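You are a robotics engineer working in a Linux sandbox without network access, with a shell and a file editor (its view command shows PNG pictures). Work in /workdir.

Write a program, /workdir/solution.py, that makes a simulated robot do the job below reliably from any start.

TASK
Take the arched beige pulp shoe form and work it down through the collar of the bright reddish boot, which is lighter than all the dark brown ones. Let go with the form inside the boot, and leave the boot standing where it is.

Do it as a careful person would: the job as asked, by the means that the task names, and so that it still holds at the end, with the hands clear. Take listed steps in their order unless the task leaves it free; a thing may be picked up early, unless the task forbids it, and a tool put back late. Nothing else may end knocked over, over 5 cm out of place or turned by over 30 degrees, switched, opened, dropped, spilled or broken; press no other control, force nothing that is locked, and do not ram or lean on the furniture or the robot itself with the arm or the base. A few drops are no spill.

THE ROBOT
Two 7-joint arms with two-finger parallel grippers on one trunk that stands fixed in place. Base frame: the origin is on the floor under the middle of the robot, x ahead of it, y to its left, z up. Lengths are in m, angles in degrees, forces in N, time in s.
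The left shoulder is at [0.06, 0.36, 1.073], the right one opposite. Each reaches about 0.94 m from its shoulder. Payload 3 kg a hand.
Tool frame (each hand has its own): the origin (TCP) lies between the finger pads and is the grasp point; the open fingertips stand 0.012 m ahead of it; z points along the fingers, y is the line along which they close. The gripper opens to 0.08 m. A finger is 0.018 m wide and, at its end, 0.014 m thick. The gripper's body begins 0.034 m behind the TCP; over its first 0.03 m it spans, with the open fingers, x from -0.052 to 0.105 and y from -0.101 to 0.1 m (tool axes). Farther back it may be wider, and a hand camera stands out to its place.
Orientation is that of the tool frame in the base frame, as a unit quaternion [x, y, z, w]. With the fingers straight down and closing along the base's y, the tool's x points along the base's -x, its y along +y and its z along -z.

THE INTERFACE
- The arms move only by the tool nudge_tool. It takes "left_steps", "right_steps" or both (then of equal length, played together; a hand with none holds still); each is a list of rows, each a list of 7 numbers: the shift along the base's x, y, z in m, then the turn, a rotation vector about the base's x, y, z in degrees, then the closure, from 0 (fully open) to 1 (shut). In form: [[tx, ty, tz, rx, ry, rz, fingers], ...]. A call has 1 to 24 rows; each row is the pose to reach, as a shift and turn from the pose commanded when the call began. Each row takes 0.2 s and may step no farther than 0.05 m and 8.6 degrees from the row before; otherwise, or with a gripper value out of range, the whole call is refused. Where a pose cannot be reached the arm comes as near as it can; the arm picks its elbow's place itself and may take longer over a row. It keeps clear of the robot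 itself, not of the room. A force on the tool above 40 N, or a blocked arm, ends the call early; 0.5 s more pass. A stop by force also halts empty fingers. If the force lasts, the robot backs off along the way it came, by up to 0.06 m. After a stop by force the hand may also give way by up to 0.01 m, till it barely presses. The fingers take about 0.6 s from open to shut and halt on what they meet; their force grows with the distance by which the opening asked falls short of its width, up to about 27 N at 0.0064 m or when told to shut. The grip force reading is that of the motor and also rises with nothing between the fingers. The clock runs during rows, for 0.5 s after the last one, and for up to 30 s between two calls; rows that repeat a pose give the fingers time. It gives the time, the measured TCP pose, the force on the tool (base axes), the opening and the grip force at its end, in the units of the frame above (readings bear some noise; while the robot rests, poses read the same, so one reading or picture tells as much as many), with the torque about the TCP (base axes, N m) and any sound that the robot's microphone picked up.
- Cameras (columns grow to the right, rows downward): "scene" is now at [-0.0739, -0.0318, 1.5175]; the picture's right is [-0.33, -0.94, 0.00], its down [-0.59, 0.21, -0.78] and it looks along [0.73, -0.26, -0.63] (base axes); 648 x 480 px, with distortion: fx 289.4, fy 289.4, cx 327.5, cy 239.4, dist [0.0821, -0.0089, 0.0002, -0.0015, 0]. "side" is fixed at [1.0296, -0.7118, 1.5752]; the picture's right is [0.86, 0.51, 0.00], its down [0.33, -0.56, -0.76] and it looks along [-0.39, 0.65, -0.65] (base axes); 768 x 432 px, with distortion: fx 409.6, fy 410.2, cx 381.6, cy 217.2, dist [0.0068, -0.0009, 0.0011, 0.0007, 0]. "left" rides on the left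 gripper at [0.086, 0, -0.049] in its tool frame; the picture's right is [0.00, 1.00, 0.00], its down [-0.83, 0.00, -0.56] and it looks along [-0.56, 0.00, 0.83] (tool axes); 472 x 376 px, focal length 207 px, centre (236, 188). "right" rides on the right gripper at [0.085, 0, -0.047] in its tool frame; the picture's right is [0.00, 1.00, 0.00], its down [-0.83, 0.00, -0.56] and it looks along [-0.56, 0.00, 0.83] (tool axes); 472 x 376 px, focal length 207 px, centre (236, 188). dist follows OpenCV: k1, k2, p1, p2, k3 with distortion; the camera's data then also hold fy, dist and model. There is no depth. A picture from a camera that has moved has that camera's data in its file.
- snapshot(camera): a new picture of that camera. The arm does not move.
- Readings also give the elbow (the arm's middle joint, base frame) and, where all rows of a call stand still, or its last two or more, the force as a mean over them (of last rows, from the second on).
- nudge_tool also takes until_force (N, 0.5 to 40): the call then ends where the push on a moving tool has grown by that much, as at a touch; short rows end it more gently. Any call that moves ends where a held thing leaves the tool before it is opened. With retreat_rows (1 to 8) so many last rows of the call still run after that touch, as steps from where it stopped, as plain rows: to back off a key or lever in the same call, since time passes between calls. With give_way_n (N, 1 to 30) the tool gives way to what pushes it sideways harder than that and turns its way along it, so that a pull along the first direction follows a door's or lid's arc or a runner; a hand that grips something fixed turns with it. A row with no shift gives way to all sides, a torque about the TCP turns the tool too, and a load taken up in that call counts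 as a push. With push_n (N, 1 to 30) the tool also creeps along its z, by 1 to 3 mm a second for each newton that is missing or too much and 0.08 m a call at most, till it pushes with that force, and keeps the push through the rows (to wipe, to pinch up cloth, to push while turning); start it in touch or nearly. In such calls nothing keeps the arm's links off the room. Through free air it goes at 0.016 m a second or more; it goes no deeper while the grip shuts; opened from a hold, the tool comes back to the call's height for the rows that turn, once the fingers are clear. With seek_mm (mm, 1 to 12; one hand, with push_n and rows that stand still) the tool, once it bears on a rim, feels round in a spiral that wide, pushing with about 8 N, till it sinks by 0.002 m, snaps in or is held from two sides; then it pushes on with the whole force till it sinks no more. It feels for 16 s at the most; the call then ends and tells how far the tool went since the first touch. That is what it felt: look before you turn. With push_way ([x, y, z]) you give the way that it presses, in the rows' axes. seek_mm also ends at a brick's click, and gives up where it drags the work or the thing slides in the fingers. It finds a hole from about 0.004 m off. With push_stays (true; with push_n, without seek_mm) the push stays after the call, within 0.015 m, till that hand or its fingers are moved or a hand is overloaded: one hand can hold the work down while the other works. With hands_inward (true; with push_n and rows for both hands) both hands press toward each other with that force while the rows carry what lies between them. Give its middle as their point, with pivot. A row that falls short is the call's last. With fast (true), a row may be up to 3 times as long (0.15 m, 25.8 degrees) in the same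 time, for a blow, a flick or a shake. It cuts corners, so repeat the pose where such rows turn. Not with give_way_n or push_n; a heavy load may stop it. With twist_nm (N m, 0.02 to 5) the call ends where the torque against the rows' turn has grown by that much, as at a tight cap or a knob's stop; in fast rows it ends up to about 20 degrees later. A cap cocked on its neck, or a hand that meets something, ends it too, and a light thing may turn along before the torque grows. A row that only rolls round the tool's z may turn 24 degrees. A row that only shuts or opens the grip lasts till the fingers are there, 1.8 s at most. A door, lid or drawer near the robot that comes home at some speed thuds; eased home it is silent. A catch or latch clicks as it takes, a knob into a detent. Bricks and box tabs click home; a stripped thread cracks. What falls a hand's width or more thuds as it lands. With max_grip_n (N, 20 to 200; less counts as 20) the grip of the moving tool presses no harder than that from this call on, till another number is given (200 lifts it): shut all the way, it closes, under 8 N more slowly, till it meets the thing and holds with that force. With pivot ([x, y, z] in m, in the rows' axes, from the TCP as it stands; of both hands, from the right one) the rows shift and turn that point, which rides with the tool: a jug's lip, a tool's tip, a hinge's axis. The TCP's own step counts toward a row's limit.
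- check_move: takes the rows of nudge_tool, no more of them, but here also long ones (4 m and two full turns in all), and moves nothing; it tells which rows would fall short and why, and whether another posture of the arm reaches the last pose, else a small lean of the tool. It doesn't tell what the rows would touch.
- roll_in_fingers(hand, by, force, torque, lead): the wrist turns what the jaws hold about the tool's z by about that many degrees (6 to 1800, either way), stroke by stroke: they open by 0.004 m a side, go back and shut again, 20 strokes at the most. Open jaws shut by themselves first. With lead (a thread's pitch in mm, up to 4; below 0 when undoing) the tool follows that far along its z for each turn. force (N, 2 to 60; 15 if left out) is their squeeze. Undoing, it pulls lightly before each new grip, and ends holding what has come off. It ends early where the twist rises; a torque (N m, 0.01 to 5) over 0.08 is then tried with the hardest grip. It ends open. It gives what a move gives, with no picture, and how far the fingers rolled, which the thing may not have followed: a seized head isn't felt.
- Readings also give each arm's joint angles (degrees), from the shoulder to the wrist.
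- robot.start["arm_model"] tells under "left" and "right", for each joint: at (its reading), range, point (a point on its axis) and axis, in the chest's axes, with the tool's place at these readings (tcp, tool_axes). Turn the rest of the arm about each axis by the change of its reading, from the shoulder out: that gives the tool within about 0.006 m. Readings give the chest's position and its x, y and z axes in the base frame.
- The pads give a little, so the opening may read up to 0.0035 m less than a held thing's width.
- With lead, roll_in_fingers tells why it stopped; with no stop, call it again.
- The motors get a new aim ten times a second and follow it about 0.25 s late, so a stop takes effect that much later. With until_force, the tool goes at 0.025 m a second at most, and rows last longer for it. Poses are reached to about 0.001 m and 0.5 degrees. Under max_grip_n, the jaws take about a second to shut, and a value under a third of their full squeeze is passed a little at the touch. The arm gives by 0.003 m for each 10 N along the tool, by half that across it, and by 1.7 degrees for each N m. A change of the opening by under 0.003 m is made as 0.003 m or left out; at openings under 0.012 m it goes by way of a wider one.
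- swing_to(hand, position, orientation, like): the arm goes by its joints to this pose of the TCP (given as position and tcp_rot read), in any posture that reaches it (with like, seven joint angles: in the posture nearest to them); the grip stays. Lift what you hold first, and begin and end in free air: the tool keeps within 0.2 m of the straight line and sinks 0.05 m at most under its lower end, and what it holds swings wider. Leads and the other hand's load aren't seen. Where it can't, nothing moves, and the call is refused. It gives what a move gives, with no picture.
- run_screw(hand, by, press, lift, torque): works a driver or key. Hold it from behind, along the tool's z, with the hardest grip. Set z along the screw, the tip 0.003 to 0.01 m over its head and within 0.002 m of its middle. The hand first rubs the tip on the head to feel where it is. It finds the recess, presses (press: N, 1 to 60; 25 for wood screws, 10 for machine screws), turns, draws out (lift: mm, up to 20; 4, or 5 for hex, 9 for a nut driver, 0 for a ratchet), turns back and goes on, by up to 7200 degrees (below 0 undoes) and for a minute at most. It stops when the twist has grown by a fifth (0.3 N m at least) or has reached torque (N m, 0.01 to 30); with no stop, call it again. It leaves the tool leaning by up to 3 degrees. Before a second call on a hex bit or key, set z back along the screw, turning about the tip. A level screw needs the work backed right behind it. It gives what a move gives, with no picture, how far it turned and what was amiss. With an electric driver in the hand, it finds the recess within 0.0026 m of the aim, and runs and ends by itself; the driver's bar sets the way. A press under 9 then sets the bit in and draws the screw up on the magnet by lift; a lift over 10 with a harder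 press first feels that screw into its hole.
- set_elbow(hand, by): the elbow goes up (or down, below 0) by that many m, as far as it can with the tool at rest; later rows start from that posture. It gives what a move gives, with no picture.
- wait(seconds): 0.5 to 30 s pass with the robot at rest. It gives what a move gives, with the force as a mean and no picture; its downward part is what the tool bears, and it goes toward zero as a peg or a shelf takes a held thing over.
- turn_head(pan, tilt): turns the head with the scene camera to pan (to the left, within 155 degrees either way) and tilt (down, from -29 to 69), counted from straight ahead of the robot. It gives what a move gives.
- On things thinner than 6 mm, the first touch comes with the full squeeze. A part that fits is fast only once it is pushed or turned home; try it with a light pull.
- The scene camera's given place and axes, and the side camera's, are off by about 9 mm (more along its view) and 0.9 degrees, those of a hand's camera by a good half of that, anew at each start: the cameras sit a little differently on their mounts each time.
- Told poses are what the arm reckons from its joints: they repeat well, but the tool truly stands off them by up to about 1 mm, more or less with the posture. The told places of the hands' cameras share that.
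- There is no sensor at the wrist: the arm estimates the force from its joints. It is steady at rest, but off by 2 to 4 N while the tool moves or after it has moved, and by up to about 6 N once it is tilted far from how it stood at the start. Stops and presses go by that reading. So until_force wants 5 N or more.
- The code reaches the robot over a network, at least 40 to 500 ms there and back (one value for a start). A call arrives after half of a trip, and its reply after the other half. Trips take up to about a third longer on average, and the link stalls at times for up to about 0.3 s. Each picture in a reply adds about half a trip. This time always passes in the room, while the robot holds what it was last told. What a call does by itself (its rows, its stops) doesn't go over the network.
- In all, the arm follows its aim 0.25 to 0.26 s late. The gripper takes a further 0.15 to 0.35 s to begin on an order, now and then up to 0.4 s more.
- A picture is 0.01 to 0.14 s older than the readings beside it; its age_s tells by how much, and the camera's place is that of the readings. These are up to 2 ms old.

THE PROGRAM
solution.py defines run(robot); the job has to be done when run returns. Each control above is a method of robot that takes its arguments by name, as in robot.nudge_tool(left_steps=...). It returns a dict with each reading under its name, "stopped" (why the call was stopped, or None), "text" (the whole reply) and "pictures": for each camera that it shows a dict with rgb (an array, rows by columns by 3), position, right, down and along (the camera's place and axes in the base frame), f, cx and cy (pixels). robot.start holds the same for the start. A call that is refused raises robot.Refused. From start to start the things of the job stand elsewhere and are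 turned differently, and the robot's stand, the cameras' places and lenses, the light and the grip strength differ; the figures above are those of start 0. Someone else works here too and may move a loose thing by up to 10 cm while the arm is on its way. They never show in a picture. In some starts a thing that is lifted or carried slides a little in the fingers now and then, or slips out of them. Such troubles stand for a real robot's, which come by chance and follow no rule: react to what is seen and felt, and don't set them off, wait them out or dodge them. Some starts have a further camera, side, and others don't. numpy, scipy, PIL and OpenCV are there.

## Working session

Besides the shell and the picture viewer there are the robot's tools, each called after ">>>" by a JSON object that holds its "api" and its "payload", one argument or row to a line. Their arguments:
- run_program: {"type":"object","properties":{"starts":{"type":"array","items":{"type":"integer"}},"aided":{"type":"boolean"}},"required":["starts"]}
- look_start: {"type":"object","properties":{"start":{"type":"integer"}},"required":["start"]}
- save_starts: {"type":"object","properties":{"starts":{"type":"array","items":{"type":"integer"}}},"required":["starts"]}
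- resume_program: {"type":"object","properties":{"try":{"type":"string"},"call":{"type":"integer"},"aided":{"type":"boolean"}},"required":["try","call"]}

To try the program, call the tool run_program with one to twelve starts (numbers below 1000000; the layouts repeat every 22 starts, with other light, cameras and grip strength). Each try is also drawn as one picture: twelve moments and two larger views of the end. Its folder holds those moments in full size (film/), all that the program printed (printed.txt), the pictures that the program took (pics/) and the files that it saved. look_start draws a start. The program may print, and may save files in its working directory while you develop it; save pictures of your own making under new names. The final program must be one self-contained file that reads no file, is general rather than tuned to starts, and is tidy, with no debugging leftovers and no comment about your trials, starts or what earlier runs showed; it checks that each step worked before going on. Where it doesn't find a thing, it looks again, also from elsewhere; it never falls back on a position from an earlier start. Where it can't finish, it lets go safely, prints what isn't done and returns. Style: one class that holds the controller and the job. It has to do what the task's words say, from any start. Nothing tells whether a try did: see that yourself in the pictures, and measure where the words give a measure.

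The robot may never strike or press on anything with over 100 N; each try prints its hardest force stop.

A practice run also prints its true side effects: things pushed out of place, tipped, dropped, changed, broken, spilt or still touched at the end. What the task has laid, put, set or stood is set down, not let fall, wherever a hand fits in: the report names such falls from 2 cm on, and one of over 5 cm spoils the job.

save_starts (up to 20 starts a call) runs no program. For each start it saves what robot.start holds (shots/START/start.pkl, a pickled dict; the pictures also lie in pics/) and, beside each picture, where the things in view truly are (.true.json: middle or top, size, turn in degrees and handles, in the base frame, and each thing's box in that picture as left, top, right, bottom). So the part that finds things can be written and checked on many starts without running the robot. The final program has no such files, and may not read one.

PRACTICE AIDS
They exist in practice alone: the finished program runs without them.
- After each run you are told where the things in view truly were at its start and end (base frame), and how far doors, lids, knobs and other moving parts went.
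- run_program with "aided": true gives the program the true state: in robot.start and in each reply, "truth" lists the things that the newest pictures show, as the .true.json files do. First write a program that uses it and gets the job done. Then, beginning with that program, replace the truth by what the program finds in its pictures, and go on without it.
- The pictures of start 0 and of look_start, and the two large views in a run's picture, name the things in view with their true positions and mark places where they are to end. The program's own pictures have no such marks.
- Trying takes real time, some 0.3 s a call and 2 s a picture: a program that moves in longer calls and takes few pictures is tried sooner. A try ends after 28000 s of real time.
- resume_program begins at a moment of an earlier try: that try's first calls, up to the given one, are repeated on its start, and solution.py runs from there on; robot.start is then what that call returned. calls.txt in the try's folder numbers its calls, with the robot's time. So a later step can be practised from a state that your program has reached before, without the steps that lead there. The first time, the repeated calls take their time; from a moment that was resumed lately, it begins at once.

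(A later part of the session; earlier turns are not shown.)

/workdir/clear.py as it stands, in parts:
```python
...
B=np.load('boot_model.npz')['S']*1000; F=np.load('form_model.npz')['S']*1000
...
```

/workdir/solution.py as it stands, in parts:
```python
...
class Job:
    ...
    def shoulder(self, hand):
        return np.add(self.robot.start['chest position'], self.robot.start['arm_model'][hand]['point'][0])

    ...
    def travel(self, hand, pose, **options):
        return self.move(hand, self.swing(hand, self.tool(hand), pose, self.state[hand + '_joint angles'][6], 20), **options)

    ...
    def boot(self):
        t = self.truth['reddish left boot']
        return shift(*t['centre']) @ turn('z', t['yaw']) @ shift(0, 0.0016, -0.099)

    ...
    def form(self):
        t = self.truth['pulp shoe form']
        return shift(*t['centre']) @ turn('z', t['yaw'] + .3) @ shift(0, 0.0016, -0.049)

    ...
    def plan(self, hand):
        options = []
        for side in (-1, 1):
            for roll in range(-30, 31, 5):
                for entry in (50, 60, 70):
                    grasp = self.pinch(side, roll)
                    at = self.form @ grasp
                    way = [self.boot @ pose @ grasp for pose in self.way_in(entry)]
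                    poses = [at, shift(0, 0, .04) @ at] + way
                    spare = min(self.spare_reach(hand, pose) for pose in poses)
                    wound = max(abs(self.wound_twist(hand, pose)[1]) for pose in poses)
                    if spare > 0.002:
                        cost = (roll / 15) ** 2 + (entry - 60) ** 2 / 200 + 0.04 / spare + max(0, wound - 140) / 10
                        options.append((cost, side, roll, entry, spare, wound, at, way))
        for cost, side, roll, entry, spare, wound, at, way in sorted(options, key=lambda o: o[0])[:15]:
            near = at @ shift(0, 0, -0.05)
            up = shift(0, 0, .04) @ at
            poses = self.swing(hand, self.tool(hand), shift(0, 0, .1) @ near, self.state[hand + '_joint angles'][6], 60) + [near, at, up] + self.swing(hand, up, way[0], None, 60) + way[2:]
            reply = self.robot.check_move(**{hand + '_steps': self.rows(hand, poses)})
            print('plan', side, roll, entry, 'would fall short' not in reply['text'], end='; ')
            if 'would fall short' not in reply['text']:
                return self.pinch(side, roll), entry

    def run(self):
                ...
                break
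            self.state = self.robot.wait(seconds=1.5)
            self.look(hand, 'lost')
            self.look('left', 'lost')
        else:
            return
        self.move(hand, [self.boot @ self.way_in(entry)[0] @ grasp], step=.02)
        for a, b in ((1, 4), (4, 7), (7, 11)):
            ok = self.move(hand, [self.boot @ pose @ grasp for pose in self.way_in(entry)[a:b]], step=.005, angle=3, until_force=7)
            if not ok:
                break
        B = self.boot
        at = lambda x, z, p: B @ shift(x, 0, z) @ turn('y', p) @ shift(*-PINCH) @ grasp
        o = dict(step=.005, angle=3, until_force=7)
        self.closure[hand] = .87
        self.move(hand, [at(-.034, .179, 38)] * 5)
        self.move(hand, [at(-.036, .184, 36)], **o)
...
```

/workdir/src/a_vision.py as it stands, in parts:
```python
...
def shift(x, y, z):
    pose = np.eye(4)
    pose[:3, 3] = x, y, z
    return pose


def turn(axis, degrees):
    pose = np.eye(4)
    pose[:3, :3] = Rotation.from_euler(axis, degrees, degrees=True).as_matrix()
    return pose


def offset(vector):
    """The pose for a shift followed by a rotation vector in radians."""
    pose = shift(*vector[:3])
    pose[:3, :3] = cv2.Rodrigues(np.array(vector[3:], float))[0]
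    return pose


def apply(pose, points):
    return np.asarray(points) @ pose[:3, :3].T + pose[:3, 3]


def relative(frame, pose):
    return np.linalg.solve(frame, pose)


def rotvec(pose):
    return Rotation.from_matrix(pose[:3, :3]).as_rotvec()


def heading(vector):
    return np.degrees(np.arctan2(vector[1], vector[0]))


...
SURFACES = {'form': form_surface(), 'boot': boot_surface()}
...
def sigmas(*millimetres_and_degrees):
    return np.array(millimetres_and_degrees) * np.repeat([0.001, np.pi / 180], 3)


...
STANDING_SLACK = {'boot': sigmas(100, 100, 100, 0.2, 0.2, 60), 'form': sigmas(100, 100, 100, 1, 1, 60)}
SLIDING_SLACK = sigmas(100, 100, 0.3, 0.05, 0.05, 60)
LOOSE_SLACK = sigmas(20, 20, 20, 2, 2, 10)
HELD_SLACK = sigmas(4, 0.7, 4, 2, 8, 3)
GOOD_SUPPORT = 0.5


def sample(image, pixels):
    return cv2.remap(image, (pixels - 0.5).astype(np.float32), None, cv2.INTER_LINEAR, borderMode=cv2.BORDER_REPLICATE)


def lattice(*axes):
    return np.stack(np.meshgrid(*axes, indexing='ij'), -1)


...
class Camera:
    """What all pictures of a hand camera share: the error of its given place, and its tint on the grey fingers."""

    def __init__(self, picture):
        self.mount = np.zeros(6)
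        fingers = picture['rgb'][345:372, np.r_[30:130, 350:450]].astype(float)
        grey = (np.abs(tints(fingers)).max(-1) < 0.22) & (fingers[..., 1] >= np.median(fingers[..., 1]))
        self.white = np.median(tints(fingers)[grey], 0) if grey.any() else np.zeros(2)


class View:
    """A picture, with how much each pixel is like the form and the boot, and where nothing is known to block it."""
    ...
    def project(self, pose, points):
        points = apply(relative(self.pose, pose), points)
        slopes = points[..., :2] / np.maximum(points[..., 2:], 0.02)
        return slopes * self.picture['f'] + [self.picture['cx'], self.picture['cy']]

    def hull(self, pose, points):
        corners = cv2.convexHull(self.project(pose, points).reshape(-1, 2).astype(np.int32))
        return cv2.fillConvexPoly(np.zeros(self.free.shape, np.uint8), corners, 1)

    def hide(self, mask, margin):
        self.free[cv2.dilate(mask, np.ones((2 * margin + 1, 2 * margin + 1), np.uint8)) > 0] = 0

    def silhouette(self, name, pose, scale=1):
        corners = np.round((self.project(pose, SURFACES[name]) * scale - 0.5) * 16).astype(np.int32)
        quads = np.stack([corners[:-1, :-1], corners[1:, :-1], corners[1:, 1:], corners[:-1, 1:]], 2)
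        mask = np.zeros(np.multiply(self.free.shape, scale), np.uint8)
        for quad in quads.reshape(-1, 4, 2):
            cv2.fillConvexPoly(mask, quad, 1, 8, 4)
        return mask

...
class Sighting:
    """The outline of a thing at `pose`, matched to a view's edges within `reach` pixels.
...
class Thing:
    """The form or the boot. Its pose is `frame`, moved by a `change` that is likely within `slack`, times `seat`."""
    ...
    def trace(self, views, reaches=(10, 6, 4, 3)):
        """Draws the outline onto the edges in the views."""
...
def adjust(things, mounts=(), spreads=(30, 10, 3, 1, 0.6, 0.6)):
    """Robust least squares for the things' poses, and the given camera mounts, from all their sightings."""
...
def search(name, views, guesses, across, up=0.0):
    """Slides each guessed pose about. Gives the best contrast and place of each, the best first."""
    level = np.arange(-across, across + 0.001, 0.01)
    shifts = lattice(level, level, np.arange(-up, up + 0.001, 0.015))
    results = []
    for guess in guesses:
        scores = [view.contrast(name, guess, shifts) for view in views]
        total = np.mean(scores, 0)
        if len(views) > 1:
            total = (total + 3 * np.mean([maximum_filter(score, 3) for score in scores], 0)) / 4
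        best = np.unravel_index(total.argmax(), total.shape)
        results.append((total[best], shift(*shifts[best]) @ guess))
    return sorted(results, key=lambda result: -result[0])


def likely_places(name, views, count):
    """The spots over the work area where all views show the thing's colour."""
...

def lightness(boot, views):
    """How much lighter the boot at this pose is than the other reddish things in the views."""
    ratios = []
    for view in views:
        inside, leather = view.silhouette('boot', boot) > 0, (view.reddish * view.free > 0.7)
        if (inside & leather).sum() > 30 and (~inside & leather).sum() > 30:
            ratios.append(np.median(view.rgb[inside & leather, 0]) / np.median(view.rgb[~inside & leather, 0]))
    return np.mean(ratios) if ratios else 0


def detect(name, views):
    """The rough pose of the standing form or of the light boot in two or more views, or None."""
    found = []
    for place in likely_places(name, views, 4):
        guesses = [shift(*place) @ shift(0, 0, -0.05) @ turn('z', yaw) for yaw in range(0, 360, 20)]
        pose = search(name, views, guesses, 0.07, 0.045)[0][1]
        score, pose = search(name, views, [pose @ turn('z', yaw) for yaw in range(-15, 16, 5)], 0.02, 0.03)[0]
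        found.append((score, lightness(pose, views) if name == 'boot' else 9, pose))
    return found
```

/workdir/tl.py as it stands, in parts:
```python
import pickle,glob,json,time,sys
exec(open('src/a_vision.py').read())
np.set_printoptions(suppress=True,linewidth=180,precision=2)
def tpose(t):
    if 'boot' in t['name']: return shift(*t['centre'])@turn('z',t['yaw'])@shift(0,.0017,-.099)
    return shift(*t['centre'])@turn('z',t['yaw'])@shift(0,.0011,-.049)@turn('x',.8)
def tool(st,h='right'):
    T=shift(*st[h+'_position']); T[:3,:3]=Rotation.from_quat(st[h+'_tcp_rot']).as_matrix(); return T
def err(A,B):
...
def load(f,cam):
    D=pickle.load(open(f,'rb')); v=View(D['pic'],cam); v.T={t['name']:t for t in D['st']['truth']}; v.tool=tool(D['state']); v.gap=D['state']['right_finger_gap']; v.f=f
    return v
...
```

View /workdir/pics/a.png

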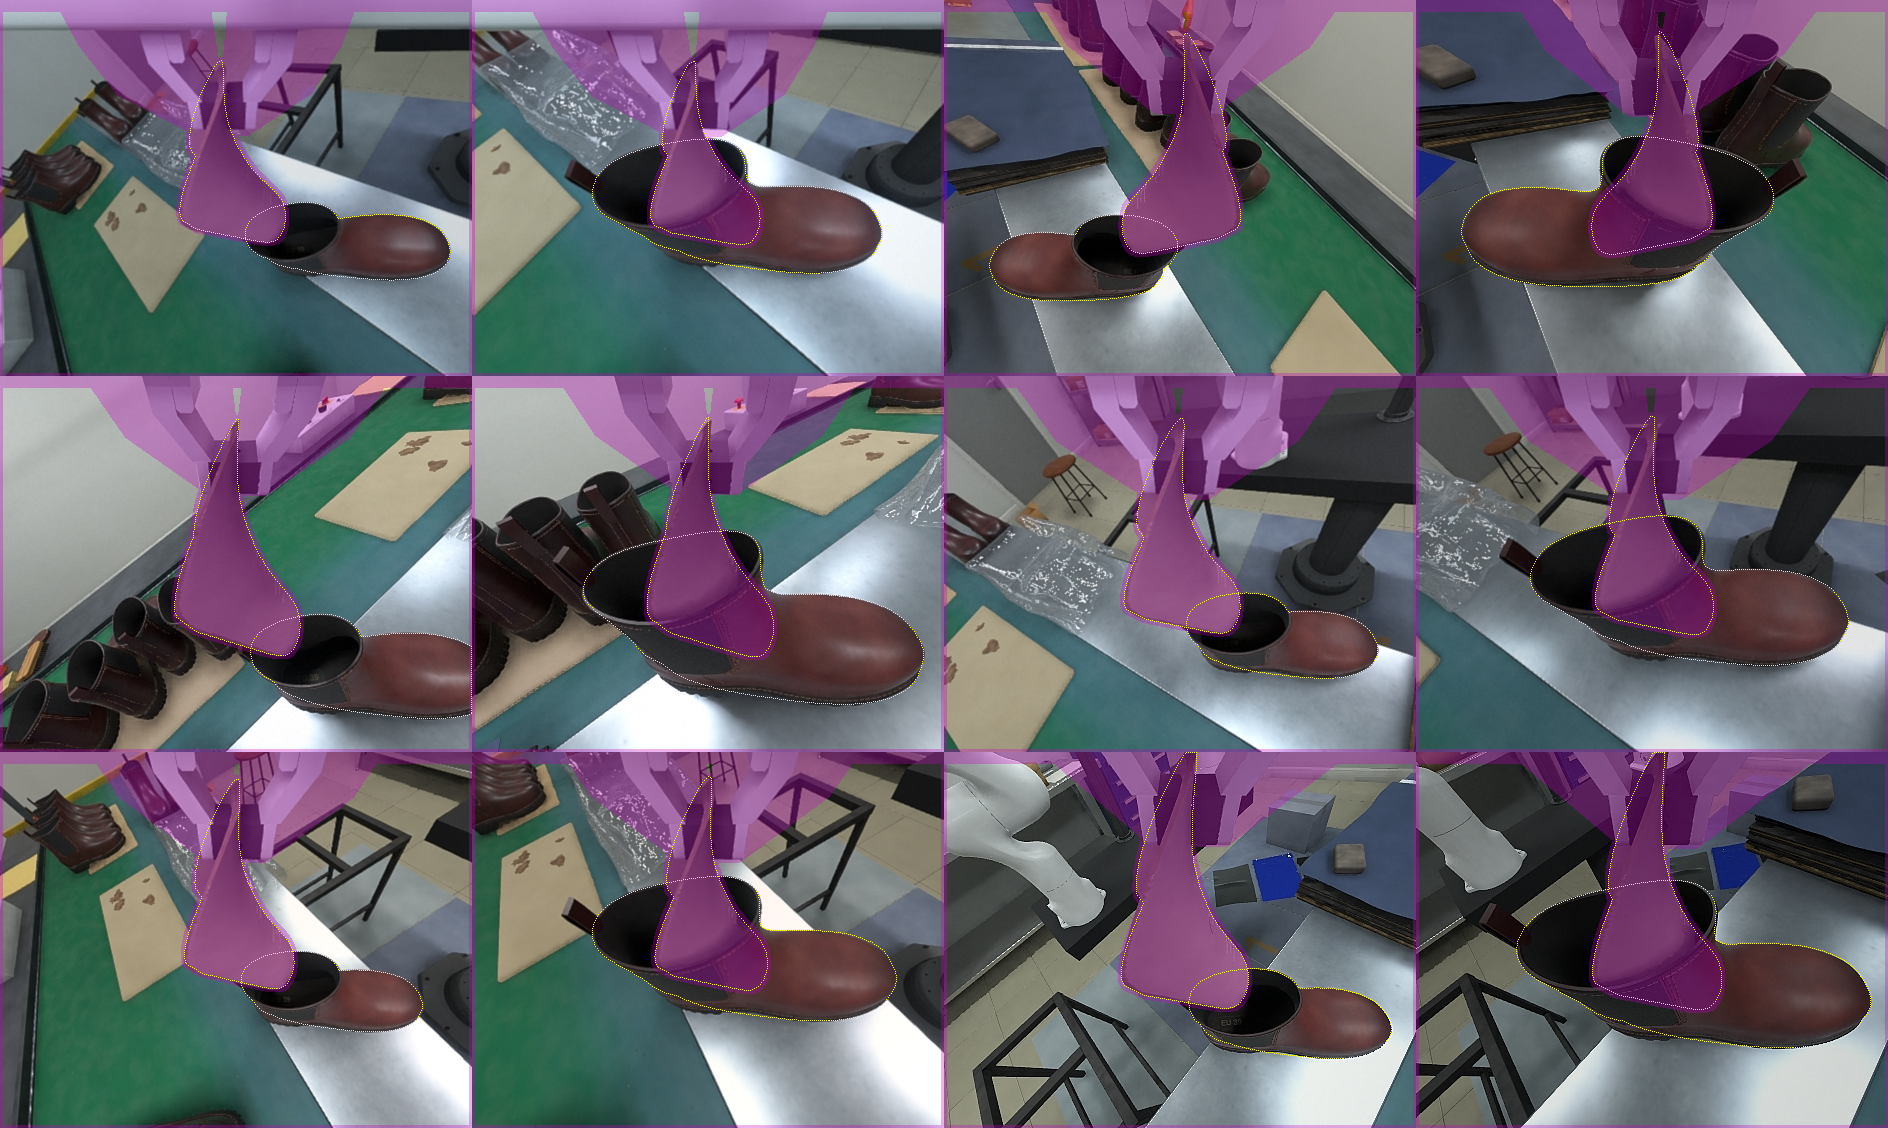

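```bash
cd /workdir; export OMP_NUM_THREADS=1; python3 - <<'E'
s=open('src/a_vision.py').read()
s=s.replace("HELD_SLACK = sigmas(4, 0.7, 4, 2, 8, 3)","HELD_SLACK = sigmas(1, 0.7, 2, 2, 4, 1.5)")
s=s.replace("GOOD_SUPPORT = 0.5\n","GOOD_SUPPORT = 0.55\nLIGHTER = 1.3\n")
a=s.index('def lightness(')
s=s[:a]+'''def lightness(boot, views):
    """How much lighter the boot at this pose is than the other reddish things in the views."""
    ratios = []
    for view in views:
        inside, leather = view.silhouette('boot', boot) > 0, view.reddish * view.free > 0.7
        if (inside & leather).sum() > 30 and (~inside & leather).sum() > 30:
            ratios.append(np.median(view.rgb[inside & leather, 0]) / np.median(view.rgb[~inside & leather, 0]))
    return np.mean(ratios) if ratios else 0


def detect(name, views):
    """Rough poses at which the standing form, or the light boot, may be in these views; the likeliest first."""
    found = []
    for place in likely_places(name, views, 6):
        guesses = [shift(*place) @ shift(0, 0, -0.05) @ turn('z', yaw) for yaw in range(0, 360, 20)]
        pose = search(name, views, guesses, 0.07, 0.045)[1]
        score, pose = search(name, views, [pose @ turn('z', yaw) for yaw in range(-15, 16, 5)], 0.02, 0.03)
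        score += np.mean([Thing(name, pose, LOOSE_SLACK).trace([view], (6, 4, 3)).support for view in views])
        if score > 1 and (name == 'form' or lightness(pose, views) > LIGHTER):
            found.append((score, pose))
    return [pose for _, pose in sorted(found, key=lambda result: -result[0])]


def spot(name, view, guess, slack):
    """The thing traced in one view, near the guess or else as far off as someone may have pushed it; or None."""
    for across, yaws in ((0.03, (-10, 0, 10)), (0.14, range(0, 360, 15))):
        score, pose = search(name, [view], [guess @ turn('z', yaw) for yaw in yaws], across)
        thing = Thing(name, pose, slack).trace([view])
        if score > 0.3 and thing.support > GOOD_SUPPORT:
            return thing
    return None
'''
s=s.replace('''"""Slides each guessed pose about. Gives the best contrast and place of each, the best first."""''','''"""Slides each guessed pose about, and gives the best contrast with its pose."""''')
s=s.replace("    return sorted(results, key=lambda result: -result[0])\n","    return max(results, key=lambda result: result[0])\n")
open('src/a_vision.py','w').write(s)
E
cat > src/b_job.py <<'E'


SIDE = {'left': 1, 'right': -1}
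FINGER = np.array([(x * half, y, z) for x in (-1, 1) for half, y, z in (
    (9, 0, 12), (9, 11, 12), (9, 0, -8), (26, 28, -26), (26, 6, -50), (26, 34, -50))]) / 1000
PINCH = np.array([-0.0705, 0, 0.0835])  # On the form's tongue.
COLLAR = np.array([-0.0675, 0, 0.168])  # The middle of the boot's opening.
# What the camera aims at, from how far, and from which sides and elevations.
TOURS = {'boot': ([-0.04, 0, 0.13], 0.28, ((-75, 35), (0, 78), (75, 35), (0, 40))),
         'form': ([0, 0, 0.04], 0.26, ((45, 50), (0, 72), (-50, 45)))}
LOOKOUTS = ((0.75, -0.05, 0.8), (0.75, -0.4, 0.8), (0.75, 0.25, 0.8))
CLEAR_HEIGHT = 0.27  # Over the bench: the tool passes over all boots.
OPEN, AJAR, LOOSE, SHUT = 0.0, 0.55, 0.84, 1.0
GENTLY = {'step': 0.005, 'angle': 3, 'until_force': 7}


def upright_tool(position, twist, lean=(0, 0, 0)):
    return shift(*position) @ offset([0, 0, 0, *lean]) @ turn('z', twist) @ turn('x', 180)


def twist_and_lean(pose):
    axis = np.cross([0, 0, -1], pose[:3, 2])
    lean = axis / max(np.linalg.norm(axis), 1e-9) * np.arccos(np.clip(-pose[2, 2], -1, 1))
    return heading(Rotation.from_rotvec(-lean).apply(pose[:3, 0])), lean


def raised(pose, height):
    return shift(0, 0, height) @ pose


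def apart(first, second, point=(0, 0, 0)):
    """The distance between two poses at a point of theirs, and the angle between them."""
    return (np.linalg.norm(apply(first, point) - apply(second, point)),
            np.degrees(np.linalg.norm(rotvec(relative(first, second)))))


def pinch(side, roll):
    """The tool's pose on the form, with the fingers along the tongue and rolled in its plane."""
    return shift(*PINCH) @ turn('y', -43.5) @ turn('z', 90 * side) @ turn('x', 180) @ turn('y', roll)


def hanging(x, z, pitch):
    """The form's pose in the boot, toe down by `pitch`, with its pinch point at x and z (mm)."""
    return shift(x / 1000, 0, z / 1000) @ turn('y', pitch) @ shift(*-PINCH)


def way_in(entry):
    """The form's poses in the boot: toe first through the collar, then curling forward under the instep."""
    def sliding(length, pitch):
        return shift(-0.075, 0, 0.166) @ turn('y', pitch - 1.5) @ shift(-length, 0, -0.003)

    first = sliding(0.080, entry)
    return [raised(first, 0.045), raised(first, 0.020), first, sliding(0.040, entry), sliding(0.005, (entry + 58) / 2),
            sliding(-0.022, 58), hanging(-28, 230, 55.5), hanging(-30, 212, 51.5), hanging(-33, 195, 44.5),
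            hanging(-33, 183, 38.5), hanging(-30, 179, 36.5)]


# The fingers' closure and way (as for `hanging`) from there on. They loosen so that the toe settles on the
# insole, take a new hold, work the toe forward, lower the loose tongue and slide the form on into the vamp.
WAY_DOWN = ((0.87, [(-34, 179, 36.5)]),
            (0.87, [(-36, 184, 34.5)]),
            (SHUT, [(-36, 184, 34.5)]),
            (SHUT, [(-34, 185.5, 34), (-31, 185, 33.5), (-28, 183.5, 33.5)]),
            (LOOSE, [(-33, 183.5, 33.5)]),
            (LOOSE, [(-46, 175, 42.5), (-60, 164, 50.5), (-70, 157, 53.5), (-76, 155, 53.5)]),
            (LOOSE, [(-60, 153, 53.5), (-44, 151, 53.5)]))


class Setback(Exception):
    """A step did not work; the job can be tried again."""


class Failure(Exception):
    """The job cannot be finished."""


class ShoeFormJob:
    def __init__(self, robot):
        self.robot, self.state = robot, robot.start
        self.cameras = {hand: Camera(robot.start['pictures'][hand]) for hand in SIDE}
        self.landmarks = {hand: [] for hand in SIDE}
        self.closure = dict.fromkeys(SIDE, OPEN)
        self.hand = 'right'
        self.form = self.boot = self.form_rest = self.grasp = self.planned_grasp = None

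    # The arm

    @property
    def tool(self):
        pose = shift(*self.state[self.hand + '_position'])
        pose[:3, :3] = Rotation.from_quat(self.state[self.hand + '_tcp_rot']).as_matrix()
        return pose

    @property
    def holding(self):
        return self.closure[self.hand] == SHUT and 0.0012 < self.state[self.hand + '_finger_gap'] < 0.008

    def shoulder(self, hand):
        return np.add(self.robot.start['chest position'], self.robot.start['arm_model'][hand]['point'][0])

    def wrist(self, pose):
        return apply(pose, [0, 0, -0.207]) - self.shoulder(self.hand)

    def spare_reach(self, pose):
        wrist = self.wrist(pose)
        along = wrist @ pose[:3, 2]
        return 0.719 - np.hypot(along, np.sqrt(wrist @ wrist - along ** 2) - 0.088)

    def winding(self, pose, joint=-45):
        """The tool's twist at this pose, and how far that winds the last joint from the given angle."""
        middle = heading(self.wrist(pose)) + 180 + SIDE[self.hand] * joint
        wound = (twist_and_lean(pose)[0] - middle + 180) % 360 - 180
        return middle + wound, wound

    def swing(self, end, start=None, step=20):
        """Poses from the start (or from here) to the end that twist the way round which the last joint allows."""
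        if start is None:
            start, first = self.tool, self.winding(self.tool, self.state[self.hand + '_joint angles'][6])[0]
        else:
            first = self.winding(start)[0]
        ends = np.array([[*pose[:3, 3], twist, *twist_and_lean(pose)[1]]
                         for pose, twist in ((start, first), (end, self.winding(end)[0]))])
        count = int(abs(ends[1, 3] - first) // step) + 2
        return [upright_tool(row[:3], row[3], row[4:]) for row in np.linspace(*ends, count)[1:]]

    def steps(self, poses):
        now = self.tool
        return {self.hand + '_steps': [
            [*(pose[:3, 3] - now[:3, 3]).tolist(), *np.degrees(rotvec(pose @ now.T * 1 if False else pose[:3, :3] @ now[:3, :3].T)).tolist(),
             self.closure[self.hand]] for pose in poses]}

    def move(self, poses, step=0.04, angle=8, **options):
        """Goes through the poses, and tells whether the tool arrived."""
        path = [self.tool]
        for end in poses:
            start = path[-1]
            length, degrees = apart(start, end)
            way = np.r_[relative(start, end)[:3, 3], rotvec(relative(start, end))]
            count = int(max(length / step, degrees / angle)) + 1
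            path += [start @ offset(way * (index + 1) / count) for index in range(count)]
        for first in range(1, len(path), 20):
            part = path[first:first + 20]
            self.state = self.robot.nudge_tool(**self.steps(part), **options)
            length, degrees = apart(part[-1], self.tool)
            if self.state['stopped'] or length > 0.005 or degrees > 2.5:
                return False
        return True

    def grip(self, closure, pose=None):
        self.closure[self.hand] = closure
        return self.move([self.tool if pose is None else pose] * 5)

    def rise(self):
        """Goes up until the tool is clear of all boots, drawing in as far as the arm's reach needs it."""
        lack = self.boot.pose[2, 3] + CLEAR_HEIGHT - self.tool[2, 3] if self.boot else 0
        if lack > 0.01:
            self.move([self.within_reach(raised(self.tool, lack))], step=0.02)

    def within_reach(self, pose):
        inward = turn('z', heading(self.shoulder(self.hand) - pose[:3, 3]))[:3, 0]
        while self.spare_reach(pose) < 0.02 and np.linalg.norm(self.wrist(pose)[:2]) > 0.3:
            pose = shift(*0.01 * inward) @ pose
        return pose

    def work_with(self, hand):
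        """Parks the other arm out of the way."""
        self.hand = 'left' if hand == 'right' else 'right'
        park = upright_tool((0.48, 0.48 * SIDE[self.hand], 1.22), 180 - 20 * SIDE[self.hand])
        if apart(park, self.tool)[0] > 0.02:
            self.rise()
            self.move(self.swing(park))
        self.hand = hand

    # The eyes

    def view(self, picture, hand):
        view = View(picture, self.cameras[hand])
        fingers = FINGER + [0, self.state[hand + '_finger_gap'] / 2, 0]
        tool = shift(*self.state[hand + '_position'])
        tool[:3, :3] = Rotation.from_quat(self.state[hand + '_tcp_rot']).as_matrix()
        for side in (-1, 1):
            view.hide(view.hull(tool, fingers * [1, side, 1]), 3 if self.landmarks[hand] else 12)
        return view

    def look(self):
        return self.view(self.robot.snapshot(camera=self.hand)['pictures'][self.hand], self.hand)

    def look_at(self, target, distance, around, elevation):
        """A view of the target; `around` counts from the side that faces the shoulder."""
        azimuth = heading(self.shoulder(self.hand) - target) + around
        camera = shift(*target) @ turn('z', azimuth) @ turn('y', -elevation) @ shift(distance, 0, 0)
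        pose = camera @ turn('y', 55.8) @ turn('x', 180) @ shift(-0.086, 0, 0.049)
        if self.boot:
            pose[2, 3] = max(pose[2, 3], self.boot.pose[2, 3] + CLEAR_HEIGHT)
        self.rise()
        self.move(self.swing(self.within_reach(pose)))
        return self.look()

    def measure(self, name, guess):
        """Views the thing from several sides, which also finds the camera's place on the hand; None if not there."""
        point, distance, sides = TOURS[name]
        mount, landmarks = self.cameras[self.hand].mount, self.landmarks[self.hand]
        for _ in range(3):
            thing, views, before = Thing(name, guess, STANDING_SLACK[name]), [], mount.copy()
            for side in sides:
                view = self.look_at(apply(guess, point), distance, *side)
                seen = spot(name, view, guess, LOOSE_SLACK)
                if seen:
                    views.append(view)
                    thing.sightings += seen.sightings
                    guess = shift(*seen.pose[:3, 3]) @ turn('z', heading(seen.pose[:3, 0]))
            if len(views) < 2:
                return None
            thing.frame = guess
            adjust(landmarks + [thing], [mount])
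            for reach in (4, 3):
                thing.sightings = [Sighting(view, name, thing.pose, reach) for view in views]
                adjust(landmarks + [thing], [mount], (2, 1, 0.6, 0.6))
            thing.sightings = [Sighting(view, name, thing.pose, 3) for view in views]
            if len(views) > 2 and min(sighting.support for sighting in thing.sightings) > GOOD_SUPPORT - 0.1:
                landmarks.append(thing)
                return thing
            mount[:] = before
            if landmarks:
                adjust(landmarks)
        return None

    def find(self, name, guesses):
        """Measures the thing at one of the guessed poses, or else looks for it over the whole bench."""
        for lookout in (None, *LOOKOUTS):
            if lookout:
                guesses = detect(name, [self.look_at(np.array(lookout), 0.5, around, 55) for around in (35, -35)])
            for guess in guesses[:2]:
                thing = self.measure(name, guess)
                if thing:
                    return thing
        raise Failure(f'the {name} was not found standing on the bench')

    def check_form(self):
        """Makes sure that the form still stands where it was measured."""
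        seen = spot('form', self.look(), self.form.pose, SLIDING_SLACK)
        if not seen or apart(seen.pose, self.form.pose, PINCH)[0] > 0.004:
            self.form = seen or self.form
            raise Setback('the form is no longer where it was measured')

    def check_grasp(self):
        """Measures how the form sits in the fingers, and gives the view with the form blanked out."""
        if not self.holding:
            raise Setback('the form is not in the fingers')
        view = self.look()
        seat = np.linalg.inv(self.planned_grasp)
        best = None
        for slide, roll in lattice([0, 0.006], [0, -10, 10, -20, 20]).reshape(-1, 2):
            held = Thing('form', self.tool @ shift(0, 0, slide) @ turn('y', roll), HELD_SLACK, seat).trace([view])
            if not best or held.support > best.support + 0.05:
                best = held
            if best.support > 0.72:
                break
        if best.support > GOOD_SUPPORT - 0.15:
            self.grasp = relative(best.pose, self.tool)
        length, degrees = apart(self.grasp, self.planned_grasp)
        if best.support <= GOOD_SUPPORT - 0.15 or length > 0.007 or degrees > 9:
            raise Setback('the form has shifted in the fingers')
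        view.hide(view.silhouette('form', best.pose), 3)
        return view

    # The job

    def plan(self, routes, rolls):
        """The easiest grasp with which the hand can take the form along one of the routes, and that route."""
        options = []
        for side, roll in lattice([-1, 1], rolls).reshape(-1, 2):
            grasp = pinch(side, roll)
            for rank, route in enumerate(routes):
                poses = [pose @ grasp for pose in (self.form.pose, raised(self.form.pose, 0.04), *route)]
                spare = min(map(self.spare_reach, poses))
                wound = max(abs(self.winding(pose)[1]) for pose in poses)
                if spare > 0.002:
                    cost = (roll / 12) ** 2 + 0.5 * (rank > 0) + 0.04 / spare + max(0, wound - 140) / 10 + 0.4 * side
                    options.append((cost, grasp, route, poses))
        for _, grasp, route, poses in sorted(options, key=lambda option: option[0])[:15]:
            near = poses[0] @ shift(0, 0, -0.05)
            way = self.swing(raised(near, 0.1), step=90) + [near, *poses[:2]] + self.swing(poses[2], poses[1], 60)
            if 'would fall short' not in self.robot.check_move(**self.steps((way + poses[4:])[:24]))['text']:
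                return grasp, route
        return None

    def take_form(self, grasp):
        near = self.form.pose @ grasp @ shift(0, 0, -0.05)
        self.rise()
        self.move(self.swing(raised(near, 0.1)))
        self.check_form()
        self.closure[self.hand] = AJAR
        if not self.move([near], step=0.02):
            raise Setback('the hand did not reach the form')
        self.check_form()
        if not self.move([near @ shift(0, 0, 0.01), self.form.pose @ grasp], step=0.012):
            raise Setback('the fingers did not reach the tongue')
        self.grip(SHUT)
        self.grasp = self.planned_grasp = grasp
        if self.holding:
            self.move([raised(self.tool, 0.04)], step=0.01)
        self.check_grasp()

    def carry(self, pose):
        """Takes the form up and over to this pose."""
        end, start = pose @ self.grasp, self.tool
        start[:3, 3] += 0.2 * (end[:3, 3] - start[:3, 3])
        start[2, 3] = max(self.tool[2, 3], end[2, 3] - 0.05)
        return self.move([start], step=0.03) and self.move(self.swing(end), step=0.03)

    def set_down(self, pose):
        """Stands the form on the bench at this pose, and lets go."""
        if np.linalg.norm((pose @ self.grasp - self.tool)[:2, 3]) > 0.06:
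            self.carry(raised(pose, 0.16))
        self.move(self.swing(raised(pose, 0.025) @ self.grasp), step=0.02)
        self.move([raised(pose, -0.001) @ self.grasp], **GENTLY)
        self.form = Thing('form', pose, SLIDING_SLACK)
        self.back_off()

    def back_off(self):
        self.grip(AJAR)
        self.move([self.tool @ shift(0, 0, -0.05)], step=0.015)
        self.closure[self.hand] = OPEN
        self.rise()

    def bring_form_nearer(self):
        """Stands the form where it was first found, pointing away from the right shoulder, which is the best reach."""
        place = self.form_rest[:3, 3]
        rest = shift(*place) @ turn('z', heading(place - self.shoulder('right')))
        for hand in ('right', 'left'):
            self.work_with(hand)
            if hand == 'left':
                self.form = self.find('form', [self.form.pose])
            plan = self.plan([[raised(rest, 0.04), rest]], range(-30, 31, 5))
            if plan:
                self.take_form(plan[0])
                self.set_down(rest)
                self.work_with('right')
                return
        raise Failure('neither hand reaches the form')

    def line_up(self, way):
        """Holds the form over the collar, following the boot if it has been moved."""
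        for _ in range(4):
            arrived = self.carry(self.boot.pose @ way[0])
            seen = spot('boot', self.check_grasp(), self.boot.pose, SLIDING_SLACK)
            if not seen:
                raise Setback('the boot is no longer where it was measured')
            length, degrees = apart(seen.pose, self.boot.pose, COLLAR)
            if length > 0.004 or degrees > 2.5:
                self.boot = seen
            elif arrived:
                return
        raise Setback('the form could not be lined up with the collar')

    def work_in(self, way):
        """Works the form down through the collar. Draws it out again if it meets resistance."""
        for first, last in ((0, 3), (3, 6), (6, len(way))):
            poses = [self.boot.pose @ pose @ self.grasp for pose in way]
            if not self.move(poses[first:last], **GENTLY) or not self.holding:
                if self.holding:
                    passed = np.argmin([apart(pose, self.tool)[0] for pose in poses])
                    self.move(poses[:max(passed, 1)][::-1], step=0.008, angle=4)
                return False
            if last == 3:
                self.check_grasp()
        return True

    def lay_down(self):
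        """Lays the form on the insole."""
        rolled = np.degrees(rotvec(relative(self.planned_grasp, self.grasp))[1])
        grasp = self.planned_grasp @ turn('y', rolled)
        for closure, way in WAY_DOWN:
            poses = [self.boot.pose @ hanging(*pose) @ grasp for pose in way]
            if closure != self.closure[self.hand]:
                self.grip(closure, poses[0])
            elif not self.move(poses, **GENTLY):
                return

    def leave_collar(self):
        """Lets go and goes up, opening wide only once the fingers are over the rim."""
        self.grip(0.8, shift(*-0.004 * self.boot.pose[:3, 0]) @ self.tool)
        self.move([raised(self.tool, 0.04)], step=0.01)
        self.closure[self.hand] = OPEN
        self.rise()

    def put_in(self):
        routes = [[self.boot.pose @ pose for pose in way_in(entry)] for entry in (60, 50, 70)]
        plan = self.plan(routes, range(-15, 16, 5))
        if not plan:
            self.bring_form_nearer()
            self.form = self.find('form', [self.form.pose])
            plan = self.plan(routes, range(-20, 21, 5))
        if not plan:
            raise Failure('the boot is out of reach with the form in the hand')
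        way = [relative(self.boot.pose, pose) for pose in plan[1]]
        self.take_form(plan[0])
        for _ in range(3):
            self.line_up(way)
            if self.work_in(way):
                self.lay_down()
                self.leave_collar()
                return
        raise Setback('the form does not pass the collar')

    def form_in_boot(self):
        """Whether the boot's views show the form down in the collar, and whether they show it over the rim."""
        views = [sighting.view for sighting in self.boot.sightings]
        rim = SURFACES['boot'][-1]
        seen = max((view.likeness['form'] * view.hull(self.boot.pose, (rim + 0.15 * (COLLAR - rim)))).sum() for view in views)
        spots = COLLAR + lattice(np.arange(-0.06, 0.061, 0.003), np.arange(-0.03, 0.031, 0.003), np.arange(0, 0.04, 0.003))
        beige = [sample(view.likeness['form'], view.project(self.boot.pose, spots.reshape(len(spots), -1, 3))) for view in views]
        return seen, (np.min(beige, 0) > 0.5).sum()

    def recover(self):
        if self.holding:
            self.set_down(self.form_rest)
        elif apart(self.tool, self.boot.pose @ shift(*COLLAR))[0] < 0.07:
            self.leave_collar()
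        else:
            self.back_off()

    def work(self):
        views = [self.view(self.robot.start['pictures'][hand], hand) for hand in SIDE]
        guesses = detect('form', views)
        self.work_with('right')
        self.boot = self.find('boot', detect('boot', views))
        for _ in range(5):
            self.form = self.find('form', guesses)
            if self.form_rest is None:
                self.form_rest = self.form.pose
            try:
                self.put_in()
            except Setback as setback:
                print('Trying again:', setback)
                self.recover()
            self.work_with('right')
            self.boot = self.find('boot', [self.boot.pose])
            seen, high = self.form_in_boot()
            print('inside', round(float(seen)), high)
            if seen > 60:
                return
            guesses = [self.form.pose]
        raise Failure('the form is not in the boot after five tries')

    def run(self):
        try:
            self.work()
            print('The form lies in the boot.')
        except (Failure, self.robot.Refused) as failure:
            print('Not done:', failure)


def run(robot):
    ShoeFormJob(robot).run()
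E
sed -i 's/pose @ now.T \* 1 if False else //' src/b_job.py
cat > src/c_dev.py <<'E'


import pickle, time
LOG = open('log.txt', 'w')
def log(*a):
    print(*a, file=LOG, flush=True)
np.set_printoptions(suppress=True, linewidth=180, precision=1)
def _err(A, B):
    D = relative(A, B); return np.r_[D[:3, 3] * 1e3, np.degrees(rotvec(D))]
def _tpose(t):
    if 'boot' in t['name']: return shift(*t['centre']) @ turn('z', t['yaw']) @ shift(0, .0017, -.099)
    return shift(*t['centre']) @ turn('z', t['yaw']) @ shift(0, .0011, -.049) @ turn('x', .8)
NAMES = {'boot': 'reddish left boot', 'form': 'pulp shoe form'}
class Dev(ShoeFormJob):
    n = 0
    truth = {}
    def look(self):
        reply = self.robot.snapshot(camera=self.hand)
        self.truth = {**self.truth, **{t['name']: t for t in reply.get('truth', [])}}
        import sys
        who = sys._getframe(1).f_code.co_name.replace('_', '')
        pickle.dump(dict(pic=reply['pictures'][self.hand], st={k: v for k, v in reply.items() if k != 'pictures'}, state={k: v for k, v in self.state.items() if k != 'pictures'},
                         hand=self.hand, mount=self.cameras[self.hand].mount.copy(), white=self.cameras[self.hand].white, boot=self.boot and self.boot.pose, form=self.form and self.form.pose, grasp=self.grasp, planned=self.planned_grasp), open(f'v_{self.n:02d}_{who}.pkl', 'wb'))
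        self.n += 1
        return self.view(reply['pictures'][self.hand], self.hand)
    def move(self, poses, **o):
        ok = super().move(poses, **o)
        if not ok:
            import sys
            log('MISS', self.n, sys._getframe(1).f_code.co_name, str(self.state['stopped'])[:60], _err(poses[-1], self.tool), self.state[self.hand + '_ft_force'], self.state[self.hand + '_joint angles'], self.boot and relative(self.boot.pose, self.tool)[:3, 3] * 1e3)
        return ok
    def measure(self, name, guess):
        n = self.n; t = super().measure(name, guess)
        log('measure', name, self.hand, n, self.n, t and (t.pose[:3, 3] * 1e3, round(heading(t.pose[:3, 0]), 1), [round(s.support, 2) for s in t.sightings], self.cameras[self.hand].mount / sigmas(1, 1, 1, 1, 1, 1)))
        if t and self.truth: log('   err', [(k, _err(_tpose(self.truth[NAMES[k]]), x.pose)) for k, x in ((name, t),) + ((('boot', self.boot),) if name == 'form' else ())])
        return t
    def plan(self, routes, rolls):
        p = super().plan(routes, rolls)
        log('plan', self.hand, p and ([(s, r) for s in (-1, 1) for r in rolls if np.allclose(pinch(s, r), p[0])], [i for i, r in enumerate(routes) if r is p[1]]))
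        return p
    def check_grasp(self):
        try:
            return super().check_grasp()
        finally:
            log('grasp', self.n, self.state[self.hand + '_finger_gap'], _err(self.planned_grasp, self.grasp), self.truth and apply(self.tool @ np.linalg.inv(self.grasp), [0, -.0004, .049]) * 1e3 - np.multiply(self.truth[NAMES['form']]['centre'], 1e3))
    def lay_down(self):
        super().lay_down(); log('laid', relative(self.boot.pose, self.tool)[:3, 3] * 1e3)
    def run(self):
        super().run(); log('clock', self.state['clock'], 'looks', self.n, 'cpu', round(time.process_time()))


def run(robot):
    Dev(robot).run()
E
cat > build.sh <<'E'
#!/bin/bash
cd /workdir
if [ "$1" = final ]; then cat src/a_vision.py src/b_job.py > solution.py; else cat src/a_vision.py src/b_job.py src/c_dev.py $2 > solution.py; fi
python3 -c "import ast;ast.parse(open('solution.py').read())" && wc -l solution.py
E
chmod +x build.sh; ./build.sh
cat > t9.py <<'E'
exec(open('tl.py').read()); exec(open('src/b_job.py').read())
class R: pass
for s in range(22):
    r=R(); r.start=pickle.load(open(f'shots/{s}/start.pkl','rb')); T={t['name']:t for t in json.load(open(f'shots/{s}/pics/000_scene.true.json'))['things']}
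    r.check_move=lambda **k:{'text':''}
    j=ShoeFormJob(r); j.form=Thing('form',tpose(T['pulp shoe form']),LOOSE_SLACK); B=tpose(T['reddish left boot'])
    routes=[[B@p for p in way_in(e)] for e in (60,50,70)]
    def d(p,routes): return p and ([(a,b) for a in (-1,1) for b in range(-30,31,5) if np.allclose(pinch(a,b),p[0])][0],[i for i,x in enumerate(routes) if x is p[1]][0], round(j.spare_reach(j.form.pose@p[0]),3), round(min(j.spare_reach(x@p[0]) for x in p[1]),3))
    o=[d(j.plan(routes,range(-15,16,5)),routes)]
    place=j.form.pose[:3,3]; rest=shift(*place)@turn('z',heading(place-j.shoulder('right'))); rr=[[raised(rest,.04),rest]]
    o.append(d(j.plan(rr,range(-30,31,5)),rr))
    j.form=Thing('form',rest,LOOSE_SLACK); o.append(d(j.plan(routes,range(-15,16,5)),routes))
    print(s,place[:2],B[:2,3],round(heading(B[:3,0])),o)
E
python3 t9.py | sed 's/np.float64//g'
```

```text
868 solution.py
0 [0.81 0.09] [ 0.79 -0.28] 129 [((-1, 5), 2, (0.079), (0.05)), ((-1, 0), 0, (0.088), (0.115)), ((1, -5), 2, (0.115), (0.05))]
1 [0.76 0.19] [ 0.66 -0.21] 87 [((-1, 0), 0, (0.058), (0.132)), ((-1, 0), 0, (0.058), (0.1)), ((-1, 0), 0, (0.1), (0.132))]
2 [0.86 0.14] [ 0.8  -0.13] 16 [((-1, -15), 0, (0.035), (0.006)), ((-1, -5), 0, (0.025), (0.046)), ((-1, -15), 0, (0.044), (0.006))]
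3 [0.81 0.14] [ 0.8  -0.25] -124 [((-1, -10), 2, (0.07), (0.038)), ((-1, 0), 0, (0.056), (0.089)), ((-1, -10), 2, (0.087), (0.038))]
4 [0.86 0.19] [ 0.84 -0.23] 3 [None, ((-1, -20), 0, (0.009), (0.014)), None]
5 [0.76 0.14] [ 0.67 -0.15] 117 [((-1, 0), 0, (0.093), (0.102)), ((-1, 0), 0, (0.093), (0.129)), ((1, 0), 0, (0.129), (0.102))]
6 [0.81 0.14] [ 0.8  -0.21] -49 [((-1, -5), 0, (0.064), (0.031)), ((-1, 0), 0, (0.056), (0.088)), ((-1, -5), 0, (0.088), (0.031))]
7 [0.76 0.14] [ 0.71 -0.26] 151 [((-1, 5), 0, (0.083), (0.085)), ((-1, 0), 0, (0.093), (0.13)), ((1, 0), 0, (0.13), (0.074))]
8 [0.86 0.14] [ 0.83 -0.14] -33 [((-1, -15), 1, (0.035), (0.022)), ((-1, -5), 0, (0.025), (0.047)), ((-1, -15), 1, (0.044), (0.022))]
9 [0.81 0.09] [ 0.73 -0.29] 44 [((-1, 0), 0, (0.088), (0.089)), ((-1, 0), 0, (0.088), (0.115)), ((-1, 0), 0, (0.115), (0.089))]
10 [0.86 0.14] [ 0.79 -0.29] 151 [((-1, 0), 2, (0.018), (0.027)), ((-1, -5), 0, (0.025), (0.046)), ((1, -5), 2, (0.046), (0.037))]
11 [0.81 0.09] [ 0.74 -0.26] 145 [((-1, 5), 0, (0.079), (0.061)), ((-1, 0), 0, (0.088), (0.115)), ((1, 0), 0, (0.115), (0.049))]
12 [0.76 0.09] [ 0.76 -0.29] 114 [((-1, 5), 0, (0.117), (0.063)), ((-1, 0), 0, (0.126), (0.157)), ((1, -5), 0, (0.157), (0.063))]
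13 [0.76 0.19] [ 0.74 -0.25] 158 [((-1, 5), 0, (0.047), (0.055)), ((-1, 0), 0, (0.058), (0.1)), ((1, 0), 0, (0.1), (0.046))]
14 [0.81 0.14] [ 0.74 -0.23] -173 [((-1, 0), 0, (0.056), (0.038)), ((-1, 0), 0, (0.056), (0.089)), ((-1, 0), 0, (0.089), (0.038))]
15 [0.81 0.14] [ 0.74 -0.16] -60 [((-1, -5), 0, (0.064), (0.066)), ((-1, 0), 0, (0.056), (0.089)), ((-1, -5), 0, (0.088), (0.066))]
16 [0.86 0.14] [ 0.81 -0.3 ] -92 [((-1, -5), 0, (0.025), (0.023)), ((-1, -5), 0, (0.025), (0.047)), ((-1, -10), 0, (0.046), (0.042))]
17 [0.81 0.19] [ 0.74 -0.16] 19 [((-1, -5), 0, (0.031), (0.061)), ((-1, -5), 0, (0.031), (0.06)), ((-1, 0), 0, (0.06), (0.062))]
18 [0.81 0.14] [ 0.76 -0.25] 64 [((-1, 0), 0, (0.056), (0.05)), ((-1, 0), 0, (0.056), (0.088)), ((-1, 5), 0, (0.088), (0.068))]
19 [0.76 0.19] [ 0.69 -0.23] -18 [((-1, 0), 0, (0.058), (0.117)), ((-1, 0), 0, (0.058), (0.1)), ((-1, 0), 0, (0.1), (0.117))]
20 [0.81 0.14] [ 0.69 -0.28] 97 [((-1, 0), 0, (0.056), (0.107)), ((-1, 0), 0, (0.056), (0.089)), ((-1, 0), 0, (0.089), (0.107))]
21 [0.76 0.09] [ 0.75 -0.19] -131 [((-1, -5), 0, (0.134), (0.035)), ((-1, 0), 0, (0.126), (0.157)), ((-1, -5), 0, (0.157), (0.035))]
```

```bash
cd /workdir; export OMP_NUM_THREADS=1; cat > t10.py <<'E'
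exec(open('tl.py').read()); exec(open('src/b_job.py').read())
class R: pass
for s in (4,2,8):
    r=R(); r.start=pickle.load(open(f'shots/{s}/start.pkl','rb')); T={t['name']:t for t in json.load(open(f'shots/{s}/pics/000_scene.true.json'))['things']}
    j=ShoeFormJob(r); B=tpose(T['reddish left boot'])
    for e in (50,60):
      for roll in (0,-15,-25):
        print(s,e,roll,[int(j.spare_reach(B@p@pinch(-1,roll))*1e3) for p in way_in(e)+[hanging(*w) for c,W in WAY_DOWN[5:] for w in W]])
E
python3 t10.py; cat clear.py; cat runs/018_start224/printed.txt; grep -l . runs/*start4/printed.txt runs/*start4002/printed.txt | xargs tail -n 3
```

```text
4 50 0 [55, 65, 72, 58, 20, -10, -9, 11, 43, 67, 72, 66, 51, 50, 56, 40, 25]
4 50 -15 [64, 73, 81, 65, 28, -2, -1, 18, 49, 72, 76, 71, 57, 56, 63, 47, 31]
4 50 -25 [71, 80, 87, 71, 34, 3, 3, 22, 51, 72, 76, 73, 60, 60, 66, 50, 34]
4 60 0 [-11, -1, 5, -3, -7, -10, -9, 11, 43, 67, 72, 66, 51, 50, 56, 40, 25]
4 60 -15 [-1, 8, 14, 5, 1, -2, -1, 18, 49, 72, 76, 71, 57, 56, 63, 47, 31]
4 60 -25 [8, 16, 23, 13, 7, 3, 3, 22, 51, 72, 76, 73, 60, 60, 66, 50, 34]
2 50 0 [68, 79, 86, 72, 34, 3, 4, 25, 58, 82, 86, 81, 65, 64, 70, 55, 39]
2 50 -15 [71, 81, 89, 74, 37, 5, 7, 27, 58, 81, 86, 81, 66, 66, 72, 56, 40]
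2 50 -25 [75, 84, 91, 76, 39, 8, 9, 28, 57, 79, 83, 79, 66, 66, 72, 56, 40]
2 60 0 [1, 11, 18, 10, 6, 3, 4, 25, 58, 82, 86, 81, 65, 64, 70, 55, 39]
2 60 -15 [6, 15, 22, 13, 9, 5, 7, 27, 58, 81, 86, 81, 66, 66, 72, 56, 40]
2 60 -25 [12, 21, 27, 18, 12, 8, 9, 28, 57, 79, 83, 79, 66, 66, 72, 56, 40]
8 50 0 [6, 15, 22, 16, -4, -22, -20, -6, 15, 30, 33, 30, 21, 20, 24, 14, 4]
8 50 -15 [55, 64, 70, 63, 41, 21, 23, 36, 56, 70, 73, 71, 63, 64, 68, 57, 46]
8 50 -25 [86, 95, 101, 92, 70, 50, 50, 62, 80, 93, 95, 94, 88, 89, 93, 82, 71]
8 60 0 [-33, -24, -18, -21, -21, -22, -20, -6, 15, 30, 33, 30, 21, 20, 24, 14, 4]
8 60 -15 [15, 23, 30, 26, 24, 21, 23, 36, 56, 70, 73, 71, 63, 64, 68, 57, 46]
8 60 -25 [47, 55, 61, 56, 53, 50, 50, 62, 80, 93, 95, 94, 88, 89, 93, 82, 71]
import numpy as np
from scipy.spatial import cKDTree
from scipy.ndimage import zoom, map_coordinates
import os
B=np.load('boot_model.npz')['S']*1000; F=np.load('form_model.npz')['S']*1000
B[...,1]-=1.7
if not os.path.exists('sdf.npy'):
    Bd=zoom(B,(4,3,1),order=1)
    N=np.cross(np.gradient(Bd,axis=1),np.gradient(Bd,axis=0)); N/=np.linalg.norm(N,axis=2)[...,None]+1e-9
    P=Bd.reshape(-1,3); N=N.reshape(-1,3); T=cKDTree(P)
    g=np.stack(np.meshgrid(np.arange(-170,150,2.),np.arange(-60,61,2.),np.arange(0,220,2.),indexing='ij'),-1)
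    d,i=T.query(g.reshape(-1,3)); s=-((g.reshape(-1,3)-P[i])*N[i]).sum(1)
    top=i>=len(P)-Bd.shape[1]
    sd=np.where(top&(g.reshape(-1,3)[:,2]>P[i,2]),np.where(s>0,d,g.reshape(-1,3)[:,2]-P[i,2]),np.sign(s)*d)
    np.save('sdf.npy',sd.reshape(g.shape[:3]))
SD=np.load('sdf.npy')
def sdf(X): return map_coordinates(SD,((X-[-170,-60,0])/2).reshape(-1,3).T,order=1,mode='nearest').reshape(X.shape[:-1])-2.3
GP=np.array([-70.,0,83.5])
FP=F[::2,::2].reshape(-1,3)
def placed(ph,x,z,pts=FP):
    c,s=np.cos(np.radians(ph)),np.sin(np.radians(ph)); d=pts-GP
    return np.stack([x+c*d[:,0]+s*d[:,2],d[:,1],z-s*d[:,0]+c*d[:,2]],1)
if __name__=='__main__':
    print('z   '+''.join(f'{p:>22}' for p in range(10,75,10)))
    for z in range(340,139,-10):
        row=f'{z} '
        for ph in range(10,75,10):
            xs=np.arange(-190,10,2); c=np.array([sdf(placed(ph,x,z)).min() for x in xs]); k=c.argmax(); ok=xs[c>0]
            toe=placed(ph,0,z)[:,2].min()
            row+=f' |{min(c[k],9.9):4.1f}@{xs[k]:4d} '+(f'{ok.min():4d}:{ok.max():4d}' if len(ok) else ' '*9)+('*' if toe<26 else ' ')
        print(row)
plan -1 -30 60 True; over [ 42. -25.  61.] 0.0041; MISS 6 stopped in row 18 [ -6.  12. -10.] [-0. -0. -0.] [1.1, -0.9, 2.3]
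MISS 6 stopped in row 6  [-4. -1. -8.] [-1.  0.  1.] [-2.2, -1.5, 2.2]
MISS 6 stopped in row 2  [-0. -1. -3.] [-1.  0.  0.] [1.3, -1.8, 3.2]
MISS 6 stopped in row 3  [-2.  5. -3.] [0. 0. 0.] [2.1, -0.2, -0.4]
MOVED again reddish left boot [0.836, -0.235, 0.859] [0.833, -0.241, 0.858] -1.0 0
again [-33.  12. 142.] 71; MISS 7 stopped in row 3  [-20. -36. -34.] [16. -0. -9.] [-1.5, -2.3, 1.8]
laid [-23.  13. 117.] 58; MISS 8 stopped in row 2  [-18.  -3. -33.] [15. -0. -9.] [-1.8, -0.6, 2.5]
slid [-20.  10. 117.] 57; RESULT [-21.   8. 115.] 53 [0.782, 0.968]
==> runs/008_start4/printed.txt <==
up 57.4 0.08 [-31.2, 45.6, 48.6, 79.7, -2.0, 68.2, -83.0] [([0.813, -0.234, 0.86], 4.0, 22), ([0.836, -0.235, 0.859], 3.0, 0)]
end 61.3 0.08 [-3.6, 41.8, 22.0, 61.2, -13.4, 88.9, 6.1] [([0.813, -0.234, 0.86], 4.0, 22), ([0.836, -0.235, 0.859], 3.0, 0)]
RESULT [-23.   1. 100.] 22 [0.784, 0.935]

==> runs/018_start4002/printed.txt <==
plan -1 0 60 True; over [  3. -25.  75.] 0.0026; again [ 10.   0. 103.] 34; laid [-18.   1.  84.] 13; MISS 8 stopped in row 8  [-0.  0. -2.] [ 0. -0. -0.] [-0.9, -1.9, 1.9]
slid [-4. -1. 74.] 4; RESULT [-4. -1. 74.] 4 [0.779, 0.89]
```

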